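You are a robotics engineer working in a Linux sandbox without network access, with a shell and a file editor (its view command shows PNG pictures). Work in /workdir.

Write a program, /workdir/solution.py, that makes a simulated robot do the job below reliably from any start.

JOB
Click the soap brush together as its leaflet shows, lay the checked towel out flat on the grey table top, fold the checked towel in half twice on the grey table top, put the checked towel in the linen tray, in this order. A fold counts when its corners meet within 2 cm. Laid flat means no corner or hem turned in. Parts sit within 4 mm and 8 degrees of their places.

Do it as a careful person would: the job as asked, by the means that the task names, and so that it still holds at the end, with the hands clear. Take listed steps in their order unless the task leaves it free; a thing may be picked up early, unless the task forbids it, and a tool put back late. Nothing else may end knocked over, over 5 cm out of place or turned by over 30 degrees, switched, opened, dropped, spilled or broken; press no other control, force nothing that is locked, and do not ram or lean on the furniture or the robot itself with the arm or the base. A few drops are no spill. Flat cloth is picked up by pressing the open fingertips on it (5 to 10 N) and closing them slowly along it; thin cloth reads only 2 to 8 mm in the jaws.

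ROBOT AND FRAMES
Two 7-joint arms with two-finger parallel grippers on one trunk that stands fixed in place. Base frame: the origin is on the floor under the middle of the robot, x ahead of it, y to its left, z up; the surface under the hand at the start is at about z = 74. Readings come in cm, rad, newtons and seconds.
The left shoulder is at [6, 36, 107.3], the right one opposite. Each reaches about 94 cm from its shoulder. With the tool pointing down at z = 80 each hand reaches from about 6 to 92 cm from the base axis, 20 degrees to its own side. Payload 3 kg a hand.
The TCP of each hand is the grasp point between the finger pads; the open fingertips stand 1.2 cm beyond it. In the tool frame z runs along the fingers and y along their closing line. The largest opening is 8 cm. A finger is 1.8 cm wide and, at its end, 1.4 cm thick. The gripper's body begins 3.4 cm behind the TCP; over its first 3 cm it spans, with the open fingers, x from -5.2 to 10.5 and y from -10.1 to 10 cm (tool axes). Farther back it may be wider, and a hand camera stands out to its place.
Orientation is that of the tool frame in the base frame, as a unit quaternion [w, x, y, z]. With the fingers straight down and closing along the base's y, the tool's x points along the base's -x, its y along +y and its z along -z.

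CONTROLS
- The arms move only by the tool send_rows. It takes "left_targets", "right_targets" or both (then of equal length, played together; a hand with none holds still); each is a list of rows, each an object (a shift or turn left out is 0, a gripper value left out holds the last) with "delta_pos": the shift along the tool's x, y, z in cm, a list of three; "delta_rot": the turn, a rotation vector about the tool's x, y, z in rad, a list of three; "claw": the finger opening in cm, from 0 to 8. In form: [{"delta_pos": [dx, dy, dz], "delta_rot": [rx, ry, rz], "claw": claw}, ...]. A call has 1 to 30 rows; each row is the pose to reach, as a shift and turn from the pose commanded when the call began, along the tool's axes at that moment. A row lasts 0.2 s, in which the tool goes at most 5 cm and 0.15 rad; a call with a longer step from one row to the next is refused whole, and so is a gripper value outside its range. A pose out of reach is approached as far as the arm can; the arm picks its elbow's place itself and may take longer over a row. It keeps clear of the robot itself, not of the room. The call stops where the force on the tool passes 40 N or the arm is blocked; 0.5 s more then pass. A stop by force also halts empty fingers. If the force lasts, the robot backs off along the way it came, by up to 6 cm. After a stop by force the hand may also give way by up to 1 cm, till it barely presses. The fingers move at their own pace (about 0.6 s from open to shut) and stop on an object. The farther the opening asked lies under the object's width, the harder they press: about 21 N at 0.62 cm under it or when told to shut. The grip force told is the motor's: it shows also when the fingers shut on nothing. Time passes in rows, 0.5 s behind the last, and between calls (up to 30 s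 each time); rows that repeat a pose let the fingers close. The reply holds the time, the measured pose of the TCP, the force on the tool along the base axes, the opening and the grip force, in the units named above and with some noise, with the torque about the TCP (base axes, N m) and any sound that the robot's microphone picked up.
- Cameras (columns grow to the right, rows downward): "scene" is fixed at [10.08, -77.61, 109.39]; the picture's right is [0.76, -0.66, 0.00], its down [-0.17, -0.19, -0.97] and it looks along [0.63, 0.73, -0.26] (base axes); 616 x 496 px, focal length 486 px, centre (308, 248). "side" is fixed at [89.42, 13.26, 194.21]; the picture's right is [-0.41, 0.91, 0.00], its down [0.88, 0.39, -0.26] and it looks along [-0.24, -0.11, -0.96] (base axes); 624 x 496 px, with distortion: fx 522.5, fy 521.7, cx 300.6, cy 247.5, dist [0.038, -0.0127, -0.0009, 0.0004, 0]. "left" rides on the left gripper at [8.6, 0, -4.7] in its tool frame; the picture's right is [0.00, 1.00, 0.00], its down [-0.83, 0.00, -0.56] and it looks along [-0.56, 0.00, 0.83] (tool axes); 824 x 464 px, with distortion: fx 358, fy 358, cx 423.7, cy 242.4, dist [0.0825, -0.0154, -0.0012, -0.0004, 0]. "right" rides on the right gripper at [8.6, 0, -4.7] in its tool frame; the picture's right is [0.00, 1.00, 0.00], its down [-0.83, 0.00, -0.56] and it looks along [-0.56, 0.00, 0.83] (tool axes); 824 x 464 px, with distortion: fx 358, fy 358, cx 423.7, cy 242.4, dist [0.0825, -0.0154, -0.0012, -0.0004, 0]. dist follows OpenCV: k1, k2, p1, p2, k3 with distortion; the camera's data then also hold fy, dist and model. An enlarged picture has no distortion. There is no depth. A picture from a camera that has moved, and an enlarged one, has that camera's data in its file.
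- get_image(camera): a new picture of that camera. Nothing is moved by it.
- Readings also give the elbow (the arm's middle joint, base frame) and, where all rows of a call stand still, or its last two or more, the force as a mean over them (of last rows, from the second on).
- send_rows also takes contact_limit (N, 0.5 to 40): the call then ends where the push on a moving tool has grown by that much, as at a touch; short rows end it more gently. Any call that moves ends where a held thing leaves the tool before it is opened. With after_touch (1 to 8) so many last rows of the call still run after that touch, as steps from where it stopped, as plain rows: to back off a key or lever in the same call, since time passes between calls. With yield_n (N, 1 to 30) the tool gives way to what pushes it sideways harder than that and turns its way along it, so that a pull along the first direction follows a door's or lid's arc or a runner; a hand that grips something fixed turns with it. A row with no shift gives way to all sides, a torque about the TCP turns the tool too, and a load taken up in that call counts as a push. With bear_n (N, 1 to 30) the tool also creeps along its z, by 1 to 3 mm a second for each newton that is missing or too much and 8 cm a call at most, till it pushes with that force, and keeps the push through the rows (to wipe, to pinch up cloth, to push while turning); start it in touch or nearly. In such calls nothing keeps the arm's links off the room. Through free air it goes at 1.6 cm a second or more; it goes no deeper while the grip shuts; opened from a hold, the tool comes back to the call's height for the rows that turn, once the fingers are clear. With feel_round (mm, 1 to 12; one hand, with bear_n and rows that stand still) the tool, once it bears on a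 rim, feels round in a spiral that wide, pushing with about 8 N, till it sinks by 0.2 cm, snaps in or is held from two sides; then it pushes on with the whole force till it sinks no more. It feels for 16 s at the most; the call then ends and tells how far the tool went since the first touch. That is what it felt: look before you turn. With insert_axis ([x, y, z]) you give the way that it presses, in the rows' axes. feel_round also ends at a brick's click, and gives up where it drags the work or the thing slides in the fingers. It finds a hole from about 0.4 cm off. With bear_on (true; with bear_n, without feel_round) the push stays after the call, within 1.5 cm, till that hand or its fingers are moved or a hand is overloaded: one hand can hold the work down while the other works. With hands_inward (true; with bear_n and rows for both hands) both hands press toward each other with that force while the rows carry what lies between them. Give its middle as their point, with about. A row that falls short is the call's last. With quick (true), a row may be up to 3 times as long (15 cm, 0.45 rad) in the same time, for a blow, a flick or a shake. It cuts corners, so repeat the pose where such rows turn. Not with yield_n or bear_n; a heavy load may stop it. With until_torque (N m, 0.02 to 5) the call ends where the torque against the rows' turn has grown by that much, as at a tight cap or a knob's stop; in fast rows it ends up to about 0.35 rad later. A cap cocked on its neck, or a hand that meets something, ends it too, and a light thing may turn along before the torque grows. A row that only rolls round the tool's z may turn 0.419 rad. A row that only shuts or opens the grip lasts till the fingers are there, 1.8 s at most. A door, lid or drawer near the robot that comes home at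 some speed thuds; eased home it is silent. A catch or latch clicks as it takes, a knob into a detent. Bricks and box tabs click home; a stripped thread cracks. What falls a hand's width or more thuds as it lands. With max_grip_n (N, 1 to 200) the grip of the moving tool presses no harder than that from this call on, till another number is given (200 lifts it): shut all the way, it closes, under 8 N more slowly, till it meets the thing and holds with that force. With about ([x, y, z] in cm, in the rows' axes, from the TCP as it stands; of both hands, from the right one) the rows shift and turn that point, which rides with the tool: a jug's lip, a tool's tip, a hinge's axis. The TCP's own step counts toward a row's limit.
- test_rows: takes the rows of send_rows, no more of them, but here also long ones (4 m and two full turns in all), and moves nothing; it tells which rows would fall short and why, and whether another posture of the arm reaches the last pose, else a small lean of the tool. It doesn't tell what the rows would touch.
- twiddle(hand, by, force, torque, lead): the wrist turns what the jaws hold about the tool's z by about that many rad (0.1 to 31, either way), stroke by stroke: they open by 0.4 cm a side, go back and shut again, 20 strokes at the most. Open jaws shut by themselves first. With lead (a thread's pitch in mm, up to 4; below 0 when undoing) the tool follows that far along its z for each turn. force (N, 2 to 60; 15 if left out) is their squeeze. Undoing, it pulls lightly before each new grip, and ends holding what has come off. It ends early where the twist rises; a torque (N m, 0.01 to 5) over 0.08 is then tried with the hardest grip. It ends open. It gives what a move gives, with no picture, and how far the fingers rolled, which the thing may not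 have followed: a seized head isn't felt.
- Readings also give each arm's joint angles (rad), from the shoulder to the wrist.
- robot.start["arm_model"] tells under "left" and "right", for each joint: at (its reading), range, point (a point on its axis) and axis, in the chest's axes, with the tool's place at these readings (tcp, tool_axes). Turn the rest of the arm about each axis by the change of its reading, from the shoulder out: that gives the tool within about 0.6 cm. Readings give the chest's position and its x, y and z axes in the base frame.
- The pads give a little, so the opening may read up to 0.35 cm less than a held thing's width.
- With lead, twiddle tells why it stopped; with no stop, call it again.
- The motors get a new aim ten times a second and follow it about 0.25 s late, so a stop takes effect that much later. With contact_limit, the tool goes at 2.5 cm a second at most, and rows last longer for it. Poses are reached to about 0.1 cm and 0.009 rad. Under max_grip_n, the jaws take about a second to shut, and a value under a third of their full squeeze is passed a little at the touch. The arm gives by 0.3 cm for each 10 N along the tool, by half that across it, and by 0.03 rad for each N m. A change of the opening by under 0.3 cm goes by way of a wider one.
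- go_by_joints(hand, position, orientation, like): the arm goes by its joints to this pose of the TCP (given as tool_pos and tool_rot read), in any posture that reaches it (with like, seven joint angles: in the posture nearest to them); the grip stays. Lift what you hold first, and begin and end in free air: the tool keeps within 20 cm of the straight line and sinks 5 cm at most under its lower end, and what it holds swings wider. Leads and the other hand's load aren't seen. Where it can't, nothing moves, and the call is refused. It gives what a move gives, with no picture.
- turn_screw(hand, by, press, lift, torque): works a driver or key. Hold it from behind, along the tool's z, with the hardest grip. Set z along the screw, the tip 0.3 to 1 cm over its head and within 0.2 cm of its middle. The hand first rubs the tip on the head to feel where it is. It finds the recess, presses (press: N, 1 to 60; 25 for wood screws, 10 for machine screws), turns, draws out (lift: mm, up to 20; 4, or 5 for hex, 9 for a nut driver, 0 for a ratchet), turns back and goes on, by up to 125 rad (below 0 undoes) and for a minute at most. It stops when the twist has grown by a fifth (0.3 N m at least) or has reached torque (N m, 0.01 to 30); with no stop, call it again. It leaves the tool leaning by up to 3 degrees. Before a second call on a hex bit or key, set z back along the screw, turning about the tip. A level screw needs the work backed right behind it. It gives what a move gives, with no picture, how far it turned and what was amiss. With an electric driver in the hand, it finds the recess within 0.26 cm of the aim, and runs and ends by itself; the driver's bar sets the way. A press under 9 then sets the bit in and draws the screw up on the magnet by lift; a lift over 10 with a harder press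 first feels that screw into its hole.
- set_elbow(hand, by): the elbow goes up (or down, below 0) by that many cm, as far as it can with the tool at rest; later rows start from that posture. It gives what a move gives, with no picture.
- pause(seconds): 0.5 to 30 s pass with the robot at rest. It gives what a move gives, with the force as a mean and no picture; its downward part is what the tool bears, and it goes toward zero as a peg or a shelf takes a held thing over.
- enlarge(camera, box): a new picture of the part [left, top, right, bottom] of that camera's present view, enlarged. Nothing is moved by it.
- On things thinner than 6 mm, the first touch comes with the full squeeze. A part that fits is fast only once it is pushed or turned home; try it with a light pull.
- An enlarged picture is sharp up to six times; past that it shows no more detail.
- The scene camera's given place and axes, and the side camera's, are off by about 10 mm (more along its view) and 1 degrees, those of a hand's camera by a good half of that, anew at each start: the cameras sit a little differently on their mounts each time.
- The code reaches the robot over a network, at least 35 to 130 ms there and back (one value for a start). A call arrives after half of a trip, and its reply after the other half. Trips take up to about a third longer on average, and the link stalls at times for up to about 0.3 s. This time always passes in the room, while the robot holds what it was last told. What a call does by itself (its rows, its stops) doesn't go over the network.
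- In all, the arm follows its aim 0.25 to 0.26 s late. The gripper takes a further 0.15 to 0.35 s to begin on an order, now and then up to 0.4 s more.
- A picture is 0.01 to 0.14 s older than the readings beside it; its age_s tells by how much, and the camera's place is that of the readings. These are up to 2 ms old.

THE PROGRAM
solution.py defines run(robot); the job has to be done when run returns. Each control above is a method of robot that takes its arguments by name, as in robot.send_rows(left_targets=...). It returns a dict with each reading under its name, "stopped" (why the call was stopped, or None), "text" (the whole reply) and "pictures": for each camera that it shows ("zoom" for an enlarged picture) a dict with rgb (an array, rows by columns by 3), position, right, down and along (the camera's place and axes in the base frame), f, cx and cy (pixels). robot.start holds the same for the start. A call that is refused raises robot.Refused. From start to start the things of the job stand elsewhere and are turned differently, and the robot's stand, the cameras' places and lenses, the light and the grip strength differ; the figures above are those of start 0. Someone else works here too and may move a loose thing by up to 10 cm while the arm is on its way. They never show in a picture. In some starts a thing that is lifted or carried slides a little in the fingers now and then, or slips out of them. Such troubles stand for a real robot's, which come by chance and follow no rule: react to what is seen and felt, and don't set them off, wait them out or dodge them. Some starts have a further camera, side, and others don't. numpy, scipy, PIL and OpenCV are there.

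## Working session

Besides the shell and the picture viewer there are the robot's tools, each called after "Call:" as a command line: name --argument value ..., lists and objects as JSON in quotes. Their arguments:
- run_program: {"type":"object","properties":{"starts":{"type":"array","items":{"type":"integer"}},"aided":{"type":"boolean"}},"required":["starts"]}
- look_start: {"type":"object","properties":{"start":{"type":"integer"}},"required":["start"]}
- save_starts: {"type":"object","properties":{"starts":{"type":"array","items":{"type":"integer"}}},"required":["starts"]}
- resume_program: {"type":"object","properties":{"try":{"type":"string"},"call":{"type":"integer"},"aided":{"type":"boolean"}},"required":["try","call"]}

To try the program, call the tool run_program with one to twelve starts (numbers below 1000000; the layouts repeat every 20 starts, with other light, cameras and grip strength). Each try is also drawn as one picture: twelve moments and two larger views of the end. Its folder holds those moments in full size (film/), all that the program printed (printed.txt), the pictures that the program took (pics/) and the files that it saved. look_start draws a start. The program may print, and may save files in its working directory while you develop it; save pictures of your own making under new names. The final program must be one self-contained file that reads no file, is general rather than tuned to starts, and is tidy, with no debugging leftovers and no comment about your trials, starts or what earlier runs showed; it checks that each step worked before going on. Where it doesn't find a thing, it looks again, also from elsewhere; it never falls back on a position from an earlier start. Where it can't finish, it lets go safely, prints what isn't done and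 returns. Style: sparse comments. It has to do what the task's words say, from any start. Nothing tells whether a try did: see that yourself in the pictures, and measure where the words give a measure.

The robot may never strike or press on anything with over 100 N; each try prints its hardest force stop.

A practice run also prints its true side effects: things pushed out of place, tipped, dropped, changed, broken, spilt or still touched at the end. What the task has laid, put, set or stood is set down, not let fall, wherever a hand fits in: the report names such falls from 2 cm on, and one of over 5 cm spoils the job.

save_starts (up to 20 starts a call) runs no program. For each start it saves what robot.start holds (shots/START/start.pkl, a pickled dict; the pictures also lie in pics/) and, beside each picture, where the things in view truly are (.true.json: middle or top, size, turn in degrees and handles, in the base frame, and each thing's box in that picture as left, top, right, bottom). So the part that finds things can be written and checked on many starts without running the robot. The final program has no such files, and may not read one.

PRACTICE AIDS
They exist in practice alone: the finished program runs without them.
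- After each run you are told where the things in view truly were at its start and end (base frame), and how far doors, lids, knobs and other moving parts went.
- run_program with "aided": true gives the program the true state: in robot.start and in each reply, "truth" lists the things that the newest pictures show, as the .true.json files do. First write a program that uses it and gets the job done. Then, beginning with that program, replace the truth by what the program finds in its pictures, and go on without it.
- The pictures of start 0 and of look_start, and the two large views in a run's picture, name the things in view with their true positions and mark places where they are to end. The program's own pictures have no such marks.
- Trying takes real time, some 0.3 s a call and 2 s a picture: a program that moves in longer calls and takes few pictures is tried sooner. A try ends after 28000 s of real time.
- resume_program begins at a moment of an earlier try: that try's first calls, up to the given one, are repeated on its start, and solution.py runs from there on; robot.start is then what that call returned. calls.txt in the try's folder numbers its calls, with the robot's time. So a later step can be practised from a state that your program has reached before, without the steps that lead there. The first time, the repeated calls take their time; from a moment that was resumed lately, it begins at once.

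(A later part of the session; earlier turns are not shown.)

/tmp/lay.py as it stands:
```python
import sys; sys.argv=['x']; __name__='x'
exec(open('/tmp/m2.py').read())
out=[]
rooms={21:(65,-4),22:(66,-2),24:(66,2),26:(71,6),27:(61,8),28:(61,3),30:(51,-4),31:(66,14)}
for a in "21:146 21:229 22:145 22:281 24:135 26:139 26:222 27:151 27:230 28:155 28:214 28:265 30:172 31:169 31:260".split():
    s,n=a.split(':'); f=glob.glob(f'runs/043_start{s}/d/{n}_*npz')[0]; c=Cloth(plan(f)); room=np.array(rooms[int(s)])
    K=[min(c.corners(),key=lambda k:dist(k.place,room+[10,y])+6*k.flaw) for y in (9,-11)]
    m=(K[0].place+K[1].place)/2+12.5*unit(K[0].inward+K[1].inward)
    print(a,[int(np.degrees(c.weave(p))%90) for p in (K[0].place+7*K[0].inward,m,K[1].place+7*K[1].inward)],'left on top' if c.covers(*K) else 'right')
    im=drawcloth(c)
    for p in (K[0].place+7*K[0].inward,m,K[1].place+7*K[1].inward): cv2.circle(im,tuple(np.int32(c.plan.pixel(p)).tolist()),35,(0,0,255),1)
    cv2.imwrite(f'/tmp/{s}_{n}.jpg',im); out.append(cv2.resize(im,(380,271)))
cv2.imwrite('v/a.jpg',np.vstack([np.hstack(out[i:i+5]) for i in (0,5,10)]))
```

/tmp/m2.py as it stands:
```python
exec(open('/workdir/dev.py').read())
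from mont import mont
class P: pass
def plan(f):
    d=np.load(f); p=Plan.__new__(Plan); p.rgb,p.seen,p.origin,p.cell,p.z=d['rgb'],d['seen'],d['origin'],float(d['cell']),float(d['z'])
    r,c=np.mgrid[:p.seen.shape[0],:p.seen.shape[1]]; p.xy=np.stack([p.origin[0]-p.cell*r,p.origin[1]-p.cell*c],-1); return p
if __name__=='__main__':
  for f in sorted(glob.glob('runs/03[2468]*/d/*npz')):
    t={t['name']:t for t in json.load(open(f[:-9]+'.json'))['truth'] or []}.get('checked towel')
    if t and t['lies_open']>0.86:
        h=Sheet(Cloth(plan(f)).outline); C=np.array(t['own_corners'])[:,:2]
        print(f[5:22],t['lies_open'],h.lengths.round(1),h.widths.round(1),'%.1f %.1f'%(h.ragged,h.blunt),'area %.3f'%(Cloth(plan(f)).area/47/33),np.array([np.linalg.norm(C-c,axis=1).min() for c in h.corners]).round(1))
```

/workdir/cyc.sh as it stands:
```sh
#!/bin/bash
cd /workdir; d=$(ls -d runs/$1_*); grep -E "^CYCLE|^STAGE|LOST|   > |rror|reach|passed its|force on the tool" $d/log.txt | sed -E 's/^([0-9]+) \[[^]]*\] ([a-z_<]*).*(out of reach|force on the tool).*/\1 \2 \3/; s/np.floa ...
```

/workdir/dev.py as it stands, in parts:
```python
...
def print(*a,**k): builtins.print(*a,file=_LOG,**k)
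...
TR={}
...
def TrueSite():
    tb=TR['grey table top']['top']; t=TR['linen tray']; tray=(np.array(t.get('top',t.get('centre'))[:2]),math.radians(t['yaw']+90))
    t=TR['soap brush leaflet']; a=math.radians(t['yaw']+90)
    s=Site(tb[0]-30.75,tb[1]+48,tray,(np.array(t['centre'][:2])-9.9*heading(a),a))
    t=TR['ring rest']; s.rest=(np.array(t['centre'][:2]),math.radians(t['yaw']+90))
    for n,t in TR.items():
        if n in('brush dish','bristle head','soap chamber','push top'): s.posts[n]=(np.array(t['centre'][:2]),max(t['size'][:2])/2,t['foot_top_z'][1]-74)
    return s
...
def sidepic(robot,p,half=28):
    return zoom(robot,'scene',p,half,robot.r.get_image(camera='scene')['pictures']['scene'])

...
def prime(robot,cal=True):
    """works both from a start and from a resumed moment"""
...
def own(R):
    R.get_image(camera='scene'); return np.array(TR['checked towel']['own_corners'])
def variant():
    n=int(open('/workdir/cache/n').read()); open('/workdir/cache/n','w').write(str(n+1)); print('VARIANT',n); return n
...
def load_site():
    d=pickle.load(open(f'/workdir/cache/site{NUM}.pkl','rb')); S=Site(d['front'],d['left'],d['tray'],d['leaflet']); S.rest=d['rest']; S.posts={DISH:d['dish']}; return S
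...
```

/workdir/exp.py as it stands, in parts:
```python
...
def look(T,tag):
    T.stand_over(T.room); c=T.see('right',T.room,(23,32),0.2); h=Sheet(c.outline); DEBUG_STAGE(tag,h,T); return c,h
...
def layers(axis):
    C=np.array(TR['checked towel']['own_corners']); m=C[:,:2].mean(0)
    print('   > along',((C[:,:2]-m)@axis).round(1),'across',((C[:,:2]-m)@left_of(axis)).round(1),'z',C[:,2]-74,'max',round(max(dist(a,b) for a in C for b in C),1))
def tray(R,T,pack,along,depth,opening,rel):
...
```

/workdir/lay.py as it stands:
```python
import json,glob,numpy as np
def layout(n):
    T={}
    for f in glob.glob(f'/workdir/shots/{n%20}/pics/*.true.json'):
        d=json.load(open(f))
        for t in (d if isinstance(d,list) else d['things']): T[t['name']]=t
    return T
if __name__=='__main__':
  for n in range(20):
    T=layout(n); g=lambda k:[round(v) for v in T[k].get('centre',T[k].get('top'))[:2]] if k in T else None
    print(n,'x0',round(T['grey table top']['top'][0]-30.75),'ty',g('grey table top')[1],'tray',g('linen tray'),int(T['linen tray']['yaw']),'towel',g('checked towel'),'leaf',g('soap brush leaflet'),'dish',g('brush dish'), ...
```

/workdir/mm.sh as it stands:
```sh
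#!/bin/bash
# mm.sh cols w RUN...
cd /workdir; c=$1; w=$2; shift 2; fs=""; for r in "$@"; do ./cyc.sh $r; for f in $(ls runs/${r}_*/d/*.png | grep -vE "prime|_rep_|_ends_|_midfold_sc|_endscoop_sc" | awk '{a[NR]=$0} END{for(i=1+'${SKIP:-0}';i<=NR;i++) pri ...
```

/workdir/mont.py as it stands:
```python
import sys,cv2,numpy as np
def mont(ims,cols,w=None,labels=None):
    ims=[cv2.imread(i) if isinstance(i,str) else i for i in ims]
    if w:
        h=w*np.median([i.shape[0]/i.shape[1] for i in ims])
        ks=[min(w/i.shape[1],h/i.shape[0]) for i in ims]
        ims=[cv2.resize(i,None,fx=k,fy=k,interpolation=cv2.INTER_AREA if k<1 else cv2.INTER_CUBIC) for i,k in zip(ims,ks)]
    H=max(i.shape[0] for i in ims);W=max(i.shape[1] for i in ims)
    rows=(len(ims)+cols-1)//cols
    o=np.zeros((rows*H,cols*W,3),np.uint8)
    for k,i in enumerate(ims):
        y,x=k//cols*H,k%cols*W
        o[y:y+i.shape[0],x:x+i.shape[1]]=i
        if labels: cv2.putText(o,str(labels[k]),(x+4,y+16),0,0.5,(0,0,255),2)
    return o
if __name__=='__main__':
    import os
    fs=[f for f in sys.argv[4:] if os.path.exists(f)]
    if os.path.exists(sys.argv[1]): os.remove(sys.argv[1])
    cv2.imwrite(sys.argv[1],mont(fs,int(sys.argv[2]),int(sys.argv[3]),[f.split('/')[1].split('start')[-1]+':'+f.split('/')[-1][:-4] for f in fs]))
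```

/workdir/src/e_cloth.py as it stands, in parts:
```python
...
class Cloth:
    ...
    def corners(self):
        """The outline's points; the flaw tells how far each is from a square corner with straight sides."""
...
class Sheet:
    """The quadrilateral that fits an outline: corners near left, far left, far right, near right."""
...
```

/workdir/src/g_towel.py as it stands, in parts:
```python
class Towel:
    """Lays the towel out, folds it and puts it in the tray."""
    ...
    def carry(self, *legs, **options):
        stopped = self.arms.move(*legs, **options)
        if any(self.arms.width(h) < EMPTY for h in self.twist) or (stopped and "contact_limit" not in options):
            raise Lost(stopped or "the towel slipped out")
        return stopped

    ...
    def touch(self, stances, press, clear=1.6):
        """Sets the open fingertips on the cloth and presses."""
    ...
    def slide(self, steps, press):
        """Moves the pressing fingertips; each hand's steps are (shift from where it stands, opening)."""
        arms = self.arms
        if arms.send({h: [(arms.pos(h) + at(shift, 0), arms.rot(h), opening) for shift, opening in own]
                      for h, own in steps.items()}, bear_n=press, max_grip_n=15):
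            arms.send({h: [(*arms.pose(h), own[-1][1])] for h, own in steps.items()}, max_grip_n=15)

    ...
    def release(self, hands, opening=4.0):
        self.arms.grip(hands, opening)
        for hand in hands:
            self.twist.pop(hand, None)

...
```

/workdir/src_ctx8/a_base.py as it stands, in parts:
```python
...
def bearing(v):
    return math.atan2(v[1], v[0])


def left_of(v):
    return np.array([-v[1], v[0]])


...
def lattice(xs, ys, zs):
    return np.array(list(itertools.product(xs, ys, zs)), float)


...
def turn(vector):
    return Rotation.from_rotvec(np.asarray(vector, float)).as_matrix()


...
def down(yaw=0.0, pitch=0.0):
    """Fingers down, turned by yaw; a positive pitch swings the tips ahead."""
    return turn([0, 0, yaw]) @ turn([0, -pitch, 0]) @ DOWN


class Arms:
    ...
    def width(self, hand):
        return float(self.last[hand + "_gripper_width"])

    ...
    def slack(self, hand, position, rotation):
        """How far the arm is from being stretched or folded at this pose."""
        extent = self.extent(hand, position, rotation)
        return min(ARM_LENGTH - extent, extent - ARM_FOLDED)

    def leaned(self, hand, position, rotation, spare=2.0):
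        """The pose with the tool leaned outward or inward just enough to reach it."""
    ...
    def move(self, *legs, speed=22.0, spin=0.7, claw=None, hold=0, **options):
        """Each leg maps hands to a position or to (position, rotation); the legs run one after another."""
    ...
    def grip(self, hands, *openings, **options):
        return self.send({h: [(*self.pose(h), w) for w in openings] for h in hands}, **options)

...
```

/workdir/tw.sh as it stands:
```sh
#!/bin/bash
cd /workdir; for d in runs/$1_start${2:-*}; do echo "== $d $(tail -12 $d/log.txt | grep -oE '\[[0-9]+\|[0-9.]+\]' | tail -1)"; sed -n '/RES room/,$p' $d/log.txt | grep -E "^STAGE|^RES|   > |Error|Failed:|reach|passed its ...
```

```bash
cd /workdir && tail -32 runs/102_start81/log.txt | grep -v "^  File\|^    [a-zA-Z]" | cut -c1-190 | head -24; ./tw.sh 102 81 | tail -3 | cut -c1-500; python3 - <<'EOF'
exec(open('/workdir/dev.py').read())
import lay
LF=json.load(open('/workdir/cache/leaf.json'))
for n in range(20):
    T=lay.layout(n); T.update(LF.get(str(n),{})); TR.clear(); TR.update(T)
    try: S=TrueSite()
    except Exception as e: print(n,'?',e); continue
    o=np.array([S.front,S.left]); f=lambda p:(np.array(p[:2])-o).round().astype(int)
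    print(n,o.round(),'tray',f(S.tray[0]),round(math.degrees(S.tray[1])),'leaf',f(S.leaflet[0]),'rest',f(S.rest[0]),round(math.degrees(S.rest[1])),'dish',f(S.posts['brush dish'][0]))
EOF
grep -l endscoop runs/*/log.txt
```

```text
     truth ([[61.5,-24.9,109.9],[60.8,-16.5,103.3],[56.7,-23.1,117.6],[56.4,-15.6,125.0]],0.11)
   > hang l 29.5
682 [3044|1536.2] trail<unravel l:[62.9,16.4,79.3] w0.23 g15 F[0,2,1]
683 [3046|1537.4] release<trail l:[62.9,16.4,79.3] w4.06 g0 F[0,0,0]
684 [3059|1541.0] trail<unravel l:[57.8,46.3,112.0] w4.06 g0 F[0,0,0]
685 [3064|1544.4] peek<take_corner r:[66.5,-13.5,107.3] w7.96 g0 F[0,-1,0]
     truth ([[65.4,57.7,0.1],[54.2,69.6,0.9],[60.9,37.5,2.0],[54.6,31.6,9.6]],0.3)
   > corner None None
   > LOST no corner could be taken
687 [3066|1546.3] release<let_go l:[57.9,46.3,112.0] w5.01 g0 F[0,0,2] r:[66.5,-13.4,107.2] w4.98 g0 F[0,0,1]
688 [3066|1547.8] stand_over<find l:[58.0,45.9,112.0] w5.01 g0 F[0,0,0] r:[62.6,-3.5,114.4] w4.98 g0 F[0,0,-1]
689 [3067|1549.0] stand_over<find r:[62.5,-3.5,114.4] w8.0 g0 F[-2,0,0]
691 [3068|1550.2] stand_over<find l:[58.0,46.0,112.1] w5.01 g0 F[0,1,0] r:[62.4,-3.4,114.4] w8.0 g0 F[0,-1,0]
692 [3069|1551.0] stand_over<find r:[62.4,-3.5,114.3] w8.0 g0 F[0,0,0]
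694 [3071|1553.8] stand_over<find l:[58.0,46.1,112.0] w5.01 g0 F[1,-1,-1] r:[69.2,-42.0,114.6] w8.0 g0 F[-1,1,1]
695 [3072|1554.5] stand_over<find r:[69.2,-42.1,114.5] w8.0 g0 F[0,0,0]
697 [3075|1558.5] stand_over<find l:[58.0,45.9,111.9] w5.01 g0 F[0,0,-1] r:[52.9,18.6,112.0] w8.0 g0 F[1,0,0]
698 [3075|1559.3] stand_over<find r:[52.8,18.6,112.0] w8.0 g0 F[0,0,1]
700 [3078|1562.9] stand_over<find l:[58.0,46.0,112.0] w5.01 g0 F[0,0,-1] r:[62.3,-18.5,114.3] w8.0 g0 F[0,0,0]
701 [3079|1564.4] stand_over<find r:[62.3,-18.6,114.3] w8.0 g0 F[1,-1,0]
Traceback (most recent call last):
<run_path>.Failed: the towel shows nowhere on the table
 S -1 @597 open 0.54;l 1.2;hang l 52.45;c[ -4 -11] 0.91;r 1.19;LOST stopped in row 3 (right hand): the held thing left the tool; the commanded pose is now the measured one;
 S -1 @620 open 0.25;l 0.31;hang l 50.95;c[ 6 -10] 0.22;r 0.0;c[ 8 -9] 0.16;r 0.01;c[ 6 -10] 0.08;r 0.18;hang r 42.7;c[ 8 10] 0.63;l 0.28;667 trail<unravel out of reach;LOST the hand fell short of its aim;671 unwind;
 S -1 @673 mid[2 0] L[15 14.5] W[13.8 14 ] r2.9 b3.7 a0.125 open 0.12;l 0.28;hang l 29.5;corner None None;LOST no corner could be taken;<run_path>.Failed: the towel shows nowhere on the table;
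0 [42. 53.] tray [ 30 -82] -2 leaf [ 38 -28] rest [24 -8] 9 dish [ 26 -24]
1 [47. 38.] tray [ 25 -80] -9 leaf [ 36 -37] rest [ 19 -13] 29 dish [ 22 -30]
2 [47. 38.] tray [ 25 -78] 7 leaf [ 40 -32] rest [ 34 -20] -13 dish [ 18 -19]
3 [42. 53.] tray [ 24 -81] 1 leaf [ 40 -31] rest [30 -7] -21 dish [ 26 -24]
4 [47. 43.] tray [ 32 -80] -11 leaf [ 40 -26] rest [ 31 -10] 19 dish [ 16 -22]
5 [37. 38.] tray [ 22 -81] 5 leaf [ 39 -28] rest [ 30 -10] 9 dish [ 24 -21]
6 [52. 48.] tray [ 31 -80] -3 leaf [ 41 -24] rest [27 -8] -25 dish [ 33 -19]
7 [42. 48.] tray [ 20 -78] 5 leaf [ 42 -28] rest [27 -7] 20 dish [ 32 -29]
8 [42. 43.] tray [ 22 -78] 8 leaf [ 38 -34] rest [41 -6] -6 dish [ 23 -27]
9 [42. 48.] tray [ 30 -79] 7 leaf [ 37 -26] rest [ 27 -12] 12 dish [ 27 -32]
10 [32. 38.] tray [ 21 -80] 3 leaf [ 38 -27] rest [30 -5] 12 dish [ 21 -16]
11 [47. 53.] tray [ 26 -77] -3 leaf [ 39 -39] rest [35 -9] 15 dish [15 -4]
12 [32. 38.] tray [ 19 -78] 8 leaf [ 41 -32] rest [29 -7] -29 dish [ 30 -21]
13 [42. 38.] tray [ 30 -81] -3 leaf [ 41 -28] rest [28 -8] 4 dish [ 30 -28]
14 [37. 38.] tray [ 26 -81] 10 leaf [ 41 -28] rest [37 -3] -1 dish [ 25 -18]
15 [42. 43.] tray [ 32 -82] 3 leaf [ 39 -35] rest [ 18 -13] -10 dish [ 19 -28]
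16 [47. 53.] tray [ 23 -83] -5 leaf [ 39 -37] rest [ 35 -10] -21 dish [ 23 -17]
17 [47. 43.] tray [ 21 -84] -1 leaf [ 37 -36] rest [39 -5] 1 dish [ 26 -20]
18 [42. 33.] tray [ 32 -83] 3 leaf [ 40 -31] rest [30 -7] 26 dish [ 10 -30]
19 [52. 43.] tray [ 22 -83] -4 leaf [ 39 -28] rest [ 31 -14] -35 dish [ 30 -32]
runs/078_start24/log.txt
```

```bash
cd /workdir && sed -n '/^def endscoop/,/^def midgrab/p' exp.py | cut -c1-330; ./mm.sh 4 400 078
```

```text
def endscoop(R,T,strip,op,out,roll,press):
    A=T.arms; hand,back="right",strip.left; inward=bearing(back); C0=own(R); end=strip.corners[2:].mean(0)
    p,r,tw,_=T.stance(hand,end+(op/2-out)*back,inward,True,op,-inward)
    r=turn(at(left_of(back),0)*-roll)@r; s=(p,r,tw,op); T.touch({hand:s},press,2.2)
    ws=np.arange(op-0.45,1.5,-0.45); n=len(ws)
    T.slide({hand:[(0.225*min(k,n)*back,ws[min(k,n-1)]*(k<n+1)) for k in range(n+3)]},press); w=A.width(hand)
    A.move(T.rise([hand],0.8),claw={hand:0},hold=2,max_grip_n=16); T.twist[hand]=tw; print('   > w',w,A.width(hand),'moved',((own(R)-C0)[:,:2]@strip.left).round(1))
    T.carry({hand:T.holding(hand,end+8*back,8,inward)}); R.enlarge(camera='right',box=[174,140,674,464])
    return end
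def zfold(R,T,strip,end):
    A=T.arms; hand="right"; back=strip.left; brink=np.array([T.site.front,T.room[1]-3])
    T.carry(*({hand:T.holding(hand,*s)} for s in [(end+22*back,28,bearing(back)),(end+26*back,48,bearing(back)),(brink-[4,0],48,0)]),speed=15,hold=3)
    sidepic(R,A.pos(hand)-23*UP,27)
    T.carry(*({hand:T.holding(hand,brink+[a,0],z,0)} for a,z in [(-4,14),(8,8),(24,10),(30,18),(30,26)]),speed=14); sidepic(R,at(brink+[16,0],84),20)
    C=np.array(TR['checked towel']['own_corners']); tip=C[C[:,2]<80,:2].mean(0); print('   > tip',tip-brink,C)
    T.carry(*({hand:T.holding(hand,tip+[a,0],z,0)} for a,z in [(24,20),(16,14),(8,6),(4.3,2)]),speed=12); T.release([hand],5)
    look(T,'b'); layers(heading(0))
def rolled(T,hand,place,z,yaw,direction,roll):
    r=turn(at(left_of(heading(direction)),0)*roll)@down(yaw); pt=at(place,74+z)
    r=T.arms.leaned(hand,pt-TIP*r[:,2],r,1.2)[1]; return pt-TIP*r[:,2],r
def midgrab(R,T,strip,op,press,x=-0.5,y=0,grip=40):
STAGE a @007 mid[-2. -0.] L[47.2 47. ] W[17. 16.9] r0.7 b0.3 a0.516 open 0.5 PAIRS [ 0.7 -0.1] [ 0.6 -0.2];
C 3;TypeError: cannot unpack non-iterable NoneType object;
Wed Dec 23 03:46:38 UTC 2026
```

View /workdir/v/a.jpg

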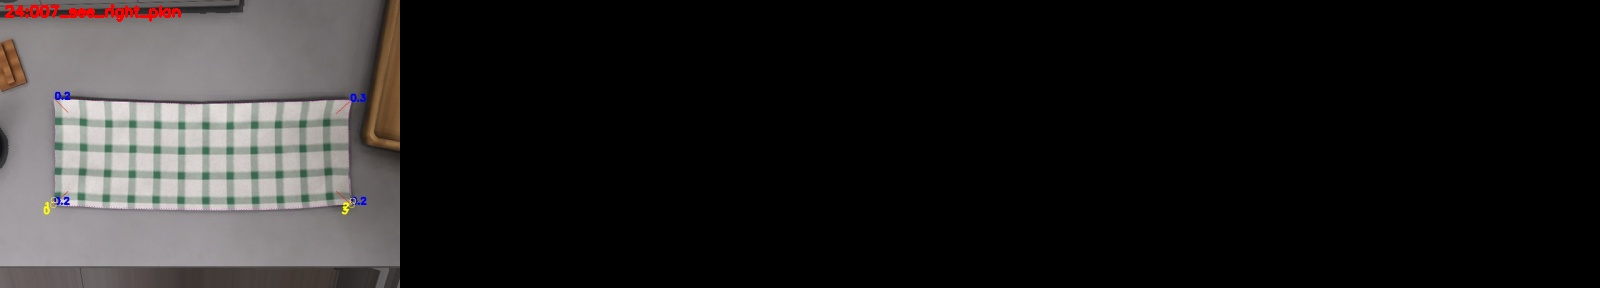

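```bash
cd /workdir && cat >> exp.py <<'EOF'
def tilted(T,hand,place,z,yaw,back,roll,op=0):
    """pose with the outer fingertip's inner edge at place/z; roll>0 points the tips along back"""
    r=turn(at(left_of(back),0)*-roll)@down(yaw); y=r[:,1]*np.sign(r[:2,1]@back)
    for _ in range(2):
        p=at(place,74+z)+y*op/2-TIP*r[:,2]
        if T.arms.slack(hand,p,r)<1: r=T.arms.leaned(hand,p,r,1.2)[1]
    return p,r
def plough(R,T,h,op,roll,press,pics=True):
    A=T.arms; hand,back='left',-h.left; end=h.corners[:2].mean(0); yaw=bearing(h.ahead); C0=own(R)
    p,r=tilted(T,hand,end-0.7*back,1.4*math.sin(max(roll,0)),yaw,back,roll,op)
    A.go('right',A.pos('right')+[0,-22,0]); T.touch({hand:(p,r,0,op)},press,2.2)
    if pics: A.go('right',A.leaned('right',at(end+[-27,-5],83),down(0.15,0.72)),claw=8)
    pic=lambda:pics and T.eyes.look('right',at(A.pos(hand)[:2],A.pos(hand)[2]-2)+lattice((-8.5,0),(-6,6),(-2,4)))
    n=int((op-1)/0.5); ws=np.linspace(op,1.0,n+1)
    T.slide({hand:[((op-w)/2*back,w) for w in [*ws[1:],1.0]]},press); pic()
    A.grip([hand],0,max_grip_n=16); T.twist[hand]=0; w=A.width(hand)
    A.go(hand,A.pos(hand)+at(2*back,5),speed=10); pic()
    print('   > w',w,A.width(hand),'moved',((own(R)-C0)[:,:2]@h.left).round(1))
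    if pics: A.go('right',A.pos('right')+[0,-20,15])
    A.go('right',(np.array([45,-55,112.]),down()))
def over(R,T,h,roll,short,z=1.5):
    A=T.arms; hand,back='left',-h.left; far=h.corners[2:].mean(0); yaw=bearing(h.ahead)
    L=[{hand:tilted(T,hand,far-a*back,b,yaw,back,c*roll)} for a,b,c in [(38,13,0),(26,18,0.5),(14,15,1),(6,8,1),(short+1,4,1),(short,z,1)]]
    T.carry(*L[:3],speed=14); sidepic(R,at(h.middle,82),22); T.carry(*L[3:],speed=12); sidepic(R,at(far,76),14)
    T.release([hand],5); A.go(hand,A.pos(hand)+[0,0,10]); look(T,'b'); layers(h.left)
EOF
cat > solution.py <<'EOF'
exec(open('/workdir/dev.py').read()); exec(open('/workdir/exp.py').read())
@guarded
def run(robot):
    SHOW.clear(); R,A,E=prime(robot); T=Towel(A,E,load_site()); v=variant(); print('CYCLE',v)
    h=Sheet(T.see('right',T.room,(23,32),0.2).outline)
    plough(R,T,h,*[(6.5,0.05,5),(4,0.1,5),(4,0.33,5)][v]); over(R,T,h,-0.25,3)
EOF
echo 0 > cache/n
```

```text
(no output)
```

Call:
resume_program --try "084_start79" --call 212 --aided true

```text
start 79: the program ran to its end; ended at 407 s after 30 calls; force stops 0; side effects: none; picture: runs/103_start79/film.png
truly, at the start (base frame, cm): brush dish middle [82.0, 11.7, 75.0], turned 114.0 degrees; bristle head middle [58.4, 31.6, 76.1], turned -90.0 degrees; brush seal middle [83.3, 28.8, 74.9], turned -125.0 degrees; soap chamber middle [70.7, 13.5, 76.2], turned 113.0 degrees; push top middle [62.0, 24.0, 74.9], turned 41.0 degrees; checked towel middle [72.6, -1.7, 75.9], its own corners [[69.1, 10.2, 74.1], [76.8, 2.4, 74.1], [79.7, -0.7, 74.1], [63.6, -15.9, 74.1]], 24% lying open; grey table top top [82.7, -4.8, 74.0], turned -90.0 degrees; linen tray top [73.9, -39.5, 74.6], turned -94.0 degrees; ring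 rest middle [83.3, 28.8, 74.3], turned -125.0 degrees; linen tray middle [73.9, -39.5, 75.4], turned -94.0 degrees
truly, at the end (base frame, cm): brush dish middle [70.4, 38.1, 75.0], turned 109.0 degrees; bristle head middle [70.3, 38.2, 76.9], turned -91.0 degrees; brush seal middle [70.3, 38.2, 77.9], turned -124.0 degrees; soap chamber middle [70.3, 38.2, 80.4], turned 170.0 degrees; push top middle [70.3, 38.2, 82.9], turned 41.0 degrees; checked towel middle [65.1, -14.5, 74.4], its own corners [[57.8, -23.1, 74.6], [58.1, -27.0, 75.9], [57.1, -24.8, 74.5], [57.4, -24.7, 74.1]], 27% lying open; grey table top top [82.7, -4.8, 74.0], turned -90.0 degrees; linen tray top [73.9, -39.5, 74.6], turned -94.0 degrees
```

```bash
cd /workdir && SKIP=1 ./mm.sh 3 540 103
```

```text
C 0;w 0.43 0.44 moved [-2.6 -2.2 0. 0. ];STAGE b @028 mid[ -6. -14.] L[24.9 24.8] W[17.1 17. ] r0.6 b0.8 a0.275 open 0.27 SPREAD 4.1 [ 1.8 -2.1 0.1 0.2];along [ 1.8 -2.1 0.1 0.2] across [-0.2 -0.5 0.5 0.2] z [0.6 1.9 0.5 0.1] max 4.1;
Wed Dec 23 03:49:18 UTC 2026
```

View /workdir/v/a.jpg

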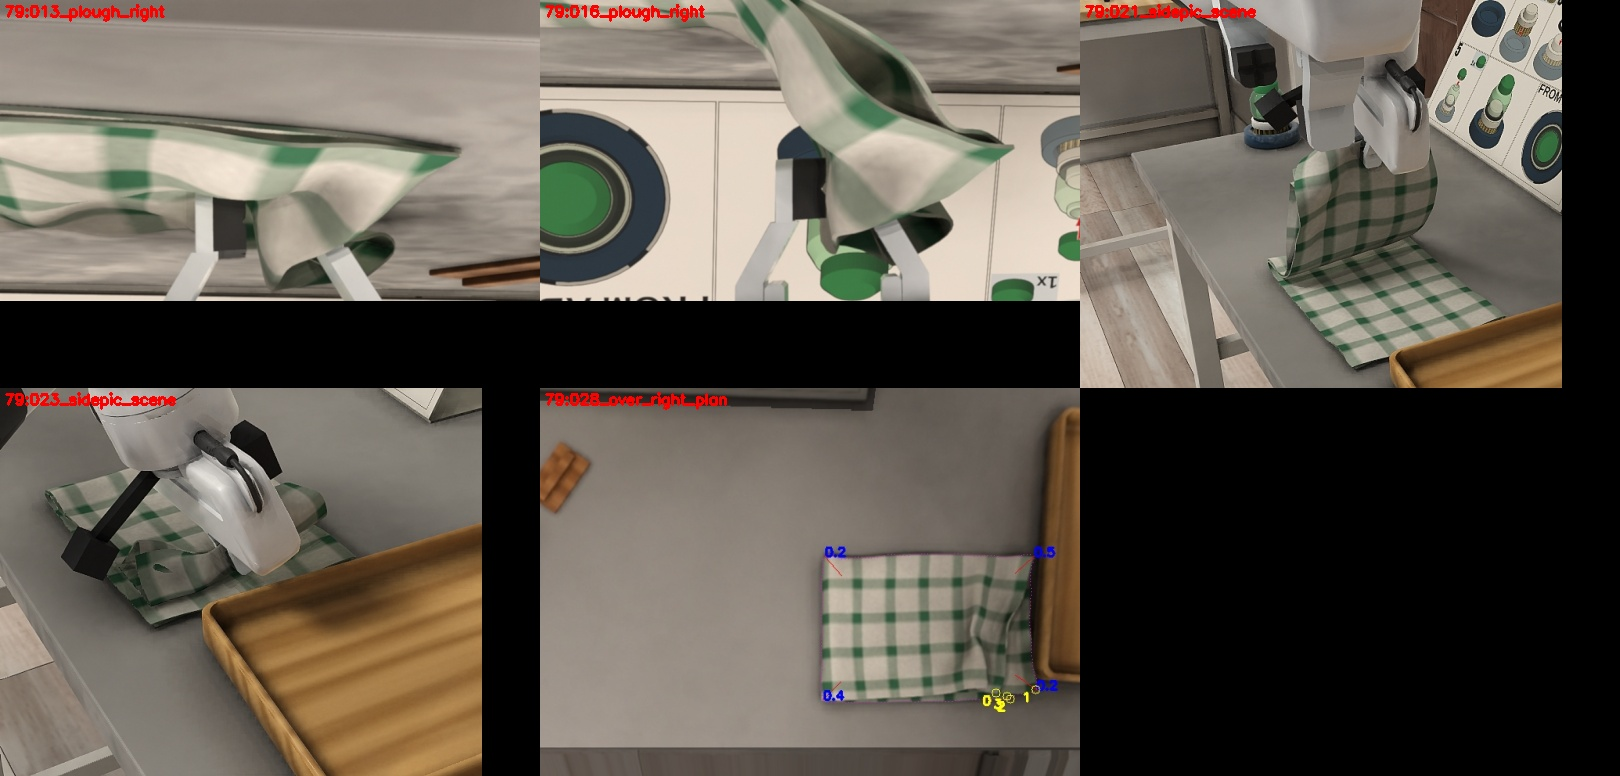

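Call:
resume_program --try "084_start79" --call 212 --aided true

```text
start 79: the program ran to its end; ended at 406 s after 29 calls; force stops 0; side effects: none; picture: runs/104_start79/film.png
truly, at the start (base frame, cm): brush dish middle [82.0, 11.7, 75.0], turned 114.0 degrees; bristle head middle [58.4, 31.6, 76.1], turned -90.0 degrees; brush seal middle [83.3, 28.8, 74.9], turned -125.0 degrees; soap chamber middle [70.7, 13.5, 76.2], turned 113.0 degrees; push top middle [62.0, 24.0, 74.9], turned 41.0 degrees; checked towel middle [72.6, -1.7, 75.9], its own corners [[69.1, 10.2, 74.1], [76.8, 2.4, 74.1], [79.7, -0.7, 74.1], [63.6, -15.9, 74.1]], 24% lying open; grey table top top [82.7, -4.8, 74.0], turned -90.0 degrees; linen tray top [73.9, -39.5, 74.6], turned -94.0 degrees; ring rest middle [83.3, 28.8, 74.3], turned -125.0 degrees; linen tray middle [73.9, -39.5, 75.4], turned -94.0 degrees
truly, at the end (base frame, cm): brush dish middle [70.4, 38.1, 75.0], turned 109.0 degrees; bristle head middle [70.3, 38.2, 76.9], turned -91.0 degrees; brush seal middle [70.3, 38.2, 77.9], turned -124.0 degrees; soap chamber middle [70.3, 38.2, 80.4], turned 170.0 degrees; push top middle [70.3, 38.2, 82.9], turned 41.0 degrees; checked towel middle [64.2, -12.0, 74.5], its own corners [[58.2, -4.4, 74.6], [58.0, -25.2, 75.4], [57.3, -25.1, 74.6], [57.6, -25.0, 74.1]], 28% lying open; grey table top top [82.7, -4.8, 74.0], turned -90.0 degrees; linen tray top [73.9, -39.5, 74.6], turned -94.0 degrees
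```

Call:
resume_program --try "084_start79" --call 212 --aided true

```text
start 79: the program ran to its end; ended at 405 s after 29 calls; force stops 0; side effects: none; picture: runs/105_start79/film.png
truly, at the start (base frame, cm): brush dish middle [82.0, 11.7, 75.0], turned 114.0 degrees; bristle head middle [58.4, 31.6, 76.1], turned -90.0 degrees; brush seal middle [83.3, 28.8, 74.9], turned -125.0 degrees; soap chamber middle [70.7, 13.5, 76.2], turned 113.0 degrees; push top middle [62.0, 24.0, 74.9], turned 41.0 degrees; checked towel middle [72.6, -1.7, 75.9], its own corners [[69.1, 10.2, 74.1], [76.8, 2.4, 74.1], [79.7, -0.7, 74.1], [63.6, -15.9, 74.1]], 24% lying open; grey table top top [82.7, -4.8, 74.0], turned -90.0 degrees; linen tray top [73.9, -39.5, 74.6], turned -94.0 degrees; ring rest middle [83.3, 28.8, 74.3], turned -125.0 degrees; linen tray middle [73.9, -39.5, 75.4], turned -94.0 degrees
truly, at the end (base frame, cm): brush dish middle [70.4, 38.1, 75.0], turned 109.0 degrees; bristle head middle [70.3, 38.2, 76.9], turned -91.0 degrees; brush seal middle [70.3, 38.2, 77.9], turned -124.0 degrees; soap chamber middle [70.3, 38.2, 80.4], turned 170.0 degrees; push top middle [70.3, 38.2, 82.9], turned 41.0 degrees; checked towel middle [64.1, -11.7, 74.5], its own corners [[56.0, -4.5, 74.4], [63.4, -15.9, 74.4], [57.2, -25.3, 74.6], [57.6, -25.1, 74.1]], 29% lying open; grey table top top [82.7, -4.8, 74.0], turned -90.0 degrees; linen tray top [73.9, -39.5, 74.6], turned -94.0 degrees
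```

```bash
cd /workdir && SKIP=1 ./mm.sh 5 380 104 105
```

```text
C 1;w 0.26 0.24 moved [-0.3 -2.3 0. 0. ];STAGE b @027 mid[ -6. -11.] L[26.8 24.7] W[18.7 17. ] r1.5 b1.8 a0.282 open 0.28;along [15.5 -5.3 -5.2 -5.1] across [-0.4 -0.2 0.5 0.2] z [0.6 1.4 0.6 0.1] max 20.8;

C 2;w 0.26 0.26 moved [-0.1 -1.8 0. 0.1];STAGE b @027 mid[ -7. -11.] L[26.9 25.2] W[19.1 20.3] r3.4 b3.5 a0.289 open 0.29;along [13.2 1.8 -7.6 -7.4] across [ 2.6 -4.8 1.3 0.9] z [0.4 0.4 0.6 0.1] max 20.8;
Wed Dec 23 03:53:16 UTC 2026
```

View /workdir/v/a.jpg

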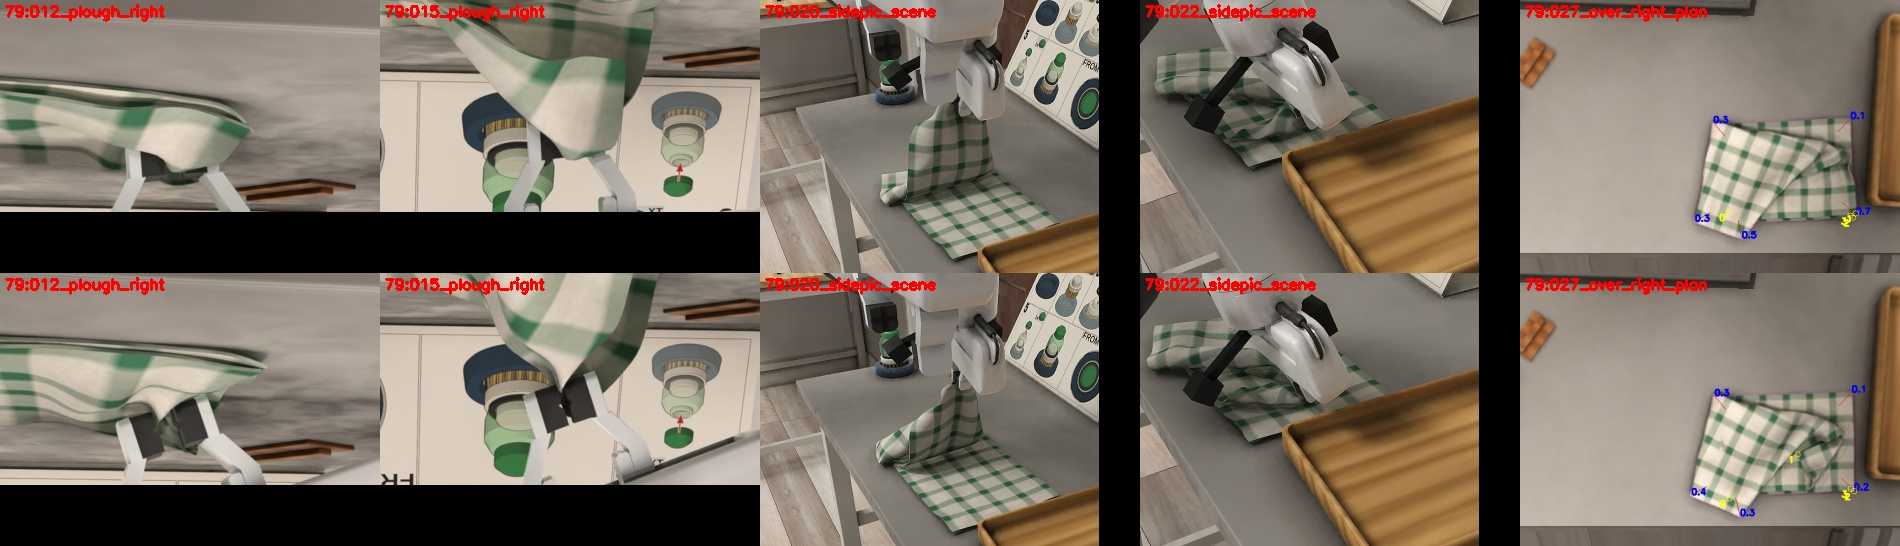

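```bash
cd /workdir && cat >> exp.py <<'EOF'
def plough(R,T,h,op,take,roll,press,x=0):
    A=T.arms; hand,back='left',-h.left; end=h.corners[:2].mean(0)+x*h.ahead; yaw=bearing(h.ahead); C0=own(R)
    p,r=tilted(T,hand,end-(op-take)*back,1.4*math.sin(max(roll,0)),yaw,back,roll,op)
    A.go('right',(np.array([45,-55,112.]),down())); T.touch({hand:(p,r,0,op)},press,2.2)
    n=int((op-1)/0.5); ws=np.linspace(op,1.0,n+1)
    T.slide({hand:[((op-w)/2*back,w) for w in [*ws[1:],1.0]]},press)
    A.grip([hand],0,max_grip_n=16); T.twist[hand]=0; w=A.width(hand)
    A.go(hand,A.pos(hand)+at(2*back,5),speed=10)
    print('   > w',w,A.width(hand),'moved',((own(R)-C0)[:,:2]@h.left).round(1))
def over(R,T,h,roll,path,rel,after,x=0):
    A=T.arms; hand,back='left',-h.left; far=h.corners[2:].mean(0)+x*h.ahead; yaw=bearing(h.ahead)
    P=lambda a,b,c=1:{hand:tilted(T,hand,far-a*back,b,yaw,back,c*roll)}
    T.carry(P(35,12,0),P(26,16,0.5),*(P(*p) for p in path),speed=13)
    cam=lambda:R.enlarge(camera='left',box=[174,140,674,464])
    cam(); T.release([hand],rel); cam()
    if after: A.move(*(P(*p) for p in after),speed=7); cam()
    A.go(hand,A.pos(hand)+[0,0,10]); look(T,'b'); layers(h.left)
EOF
cat > solution.py <<'EOF'
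exec(open('/workdir/dev.py').read()); exec(open('/workdir/exp.py').read())
@guarded
def run(robot):
    SHOW.clear(); R,A,E=prime(robot); T=Towel(A,E,load_site()); v=variant(); print('CYCLE',v)
    h=Sheet(T.see('right',T.room,(23,32),0.2).outline)
    plough(R,T,h,*[(6.5,4.5,0.035,6),(6.5,3.2,0.035,6),(6.5,5.8,0.035,6)][v])
    over(R,T,h,*[(0.1,[(14,12),(7,5),(5,2)],6,[]),(0.1,[(14,13),(6,6),(3.8,2)],6,[]),(0.1,[(15,12),(8,5),(6.3,2)],3,[(5,3),(2,3),(0,1.5)])][v])
EOF
echo 0 > cache/n; sed -i 's/_endscoop_sc"/_endscoop_sc|_plough_sc"/' mm.sh
```

```text
(no output)
```

Call:
resume_program --try "084_start79" --call 212 --aided true

```text
start 79: the program ran to its end; ended at 397 s after 21 calls; force stops 0; side effects: none; picture: runs/106_start79/film.png
truly, at the start (base frame, cm): brush dish middle [82.0, 11.7, 75.0], turned 114.0 degrees; bristle head middle [58.4, 31.6, 76.1], turned -90.0 degrees; brush seal middle [83.3, 28.8, 74.9], turned -125.0 degrees; soap chamber middle [70.7, 13.5, 76.2], turned 113.0 degrees; push top middle [62.0, 24.0, 74.9], turned 41.0 degrees; checked towel middle [72.6, -1.7, 75.9], its own corners [[69.1, 10.2, 74.1], [76.8, 2.4, 74.1], [79.7, -0.7, 74.1], [63.6, -15.9, 74.1]], 24% lying open; grey table top top [82.7, -4.8, 74.0], turned -90.0 degrees; linen tray top [73.9, -39.5, 74.6], turned -94.0 degrees; ring rest middle [83.3, 28.8, 74.3], turned -125.0 degrees; linen tray middle [73.9, -39.5, 75.4], turned -94.0 degrees
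truly, at the end (base frame, cm): brush dish middle [70.4, 38.1, 75.0], turned 109.0 degrees; bristle head middle [70.3, 38.2, 76.9], turned -91.0 degrees; brush seal middle [70.3, 38.2, 77.9], turned -124.0 degrees; soap chamber middle [70.3, 38.2, 80.4], turned 170.0 degrees; push top middle [70.3, 38.2, 82.9], turned 41.0 degrees; checked towel middle [64.9, -13.2, 74.3], its own corners [[58.0, -23.9, 75.4], [57.7, -24.5, 75.6], [57.2, -25.0, 74.5], [57.6, -24.9, 74.1]], 25% lying open; grey table top top [82.7, -4.8, 74.0], turned -90.0 degrees; linen tray top [73.9, -39.5, 74.6], turned -94.0 degrees
```

Call:
resume_program --try "084_start79" --call 212 --aided true

```text
start 79: the program ran to its end; ended at 397 s after 21 calls; force stops 0; side effects: none; picture: runs/107_start79/film.png
truly, at the start (base frame, cm): brush dish middle [82.0, 11.7, 75.0], turned 114.0 degrees; bristle head middle [58.4, 31.6, 76.1], turned -90.0 degrees; brush seal middle [83.3, 28.8, 74.9], turned -125.0 degrees; soap chamber middle [70.7, 13.5, 76.2], turned 113.0 degrees; push top middle [62.0, 24.0, 74.9], turned 41.0 degrees; checked towel middle [72.6, -1.7, 75.9], its own corners [[69.1, 10.2, 74.1], [76.8, 2.4, 74.1], [79.7, -0.7, 74.1], [63.6, -15.9, 74.1]], 24% lying open; grey table top top [82.7, -4.8, 74.0], turned -90.0 degrees; linen tray top [73.9, -39.5, 74.6], turned -94.0 degrees; ring rest middle [83.3, 28.8, 74.3], turned -125.0 degrees; linen tray middle [73.9, -39.5, 75.4], turned -94.0 degrees
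truly, at the end (base frame, cm): brush dish middle [70.4, 38.1, 75.0], turned 109.0 degrees; bristle head middle [70.3, 38.2, 76.9], turned -91.0 degrees; brush seal middle [70.3, 38.2, 77.9], turned -124.0 degrees; soap chamber middle [70.3, 38.2, 80.4], turned 170.0 degrees; push top middle [70.3, 38.2, 82.9], turned 41.0 degrees; checked towel middle [65.1, -13.8, 74.4], its own corners [[59.7, -24.8, 75.0], [58.3, -26.0, 74.7], [57.1, -24.9, 74.5], [57.5, -24.7, 74.1]], 26% lying open; grey table top top [82.7, -4.8, 74.0], turned -90.0 degrees; linen tray top [73.9, -39.5, 74.6], turned -94.0 degrees
```

Call:
resume_program --try "084_start79" --call 212 --aided true

```text
start 79: the program ran to its end; ended at 400 s after 24 calls; force stops 0; side effects: none; picture: runs/108_start79/film.png
truly, at the start (base frame, cm): brush dish middle [82.0, 11.7, 75.0], turned 114.0 degrees; bristle head middle [58.4, 31.6, 76.1], turned -90.0 degrees; brush seal middle [83.3, 28.8, 74.9], turned -125.0 degrees; soap chamber middle [70.7, 13.5, 76.2], turned 113.0 degrees; push top middle [62.0, 24.0, 74.9], turned 41.0 degrees; checked towel middle [72.6, -1.7, 75.9], its own corners [[69.1, 10.2, 74.1], [76.8, 2.4, 74.1], [79.7, -0.7, 74.1], [63.6, -15.9, 74.1]], 24% lying open; grey table top top [82.7, -4.8, 74.0], turned -90.0 degrees; linen tray top [73.9, -39.5, 74.6], turned -94.0 degrees; ring rest middle [83.3, 28.8, 74.3], turned -125.0 degrees; linen tray middle [73.9, -39.5, 75.4], turned -94.0 degrees
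truly, at the end (base frame, cm): brush dish middle [70.4, 38.1, 75.0], turned 109.0 degrees; bristle head middle [70.3, 38.2, 76.9], turned -91.0 degrees; brush seal middle [70.3, 38.2, 77.9], turned -124.0 degrees; soap chamber middle [70.3, 38.2, 80.4], turned 170.0 degrees; push top middle [70.3, 38.2, 82.9], turned 41.0 degrees; checked towel middle [64.9, -13.2, 74.4], its own corners [[57.8, -23.4, 75.0], [57.3, -24.0, 75.1], [57.2, -25.4, 74.5], [57.5, -25.2, 74.1]], 26% lying open; grey table top top [82.7, -4.8, 74.0], turned -90.0 degrees; linen tray top [74.0, -39.7, 74.6], turned -94.0 degrees
```

```bash
cd /workdir && SKIP=1 ./mm.sh 3 480 106 107 108
```

```text
C 0;w 0.84 0.53 moved [-2.1 -2. 0.1 0.1];STAGE b @021 mid[ -6. -12.] L[23.8 23.4] W[16.8 16.7] r0.4 b0.3 a0.256 open 0.25 SPREAD 1.7 [ 0.7 0.1 -0.4 -0.3];along [ 0.7 0.1 -0.4 -0.3] across [-0.4 -0.1 0.4 0. ] z [1.4 1.6 0.5 0.1] max 1.7;

C 1;w 0.35 0.33 moved [-2.5 -1.6 0.2 0.3];STAGE b @021 mid[ -6. -13.] L[24.1 23.9] W[17.1 17. ] r0.7 b1.0 a0.264 open 0.26 SPREAD 2.6 [ 0.3 -0.9 0.2 0.4];along [ 0.3 -0.9 0.2 0.4] across [-1.5 -0.2 1.1 0.7] z [1. 0.7 0.5 0.1] max 2.6;

C 2;w 0.53 0.52 moved [-3.3 -2.9 0.1 0.2];STAGE b @024 mid[ -6. -12.] L[23.8 23.6] W[16.8 16.7] r0.7 b0.2 a0.257 open 0.26 SPREAD 2.1 [ 1.1 0.5 -0.9 -0.7];along [ 1.1 0.5 -0.9 -0.7] across [-0.3 0.2 0.2 -0.1] z [1. 1.1 0.5 0.1] max 2.1;
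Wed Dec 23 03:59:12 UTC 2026
```

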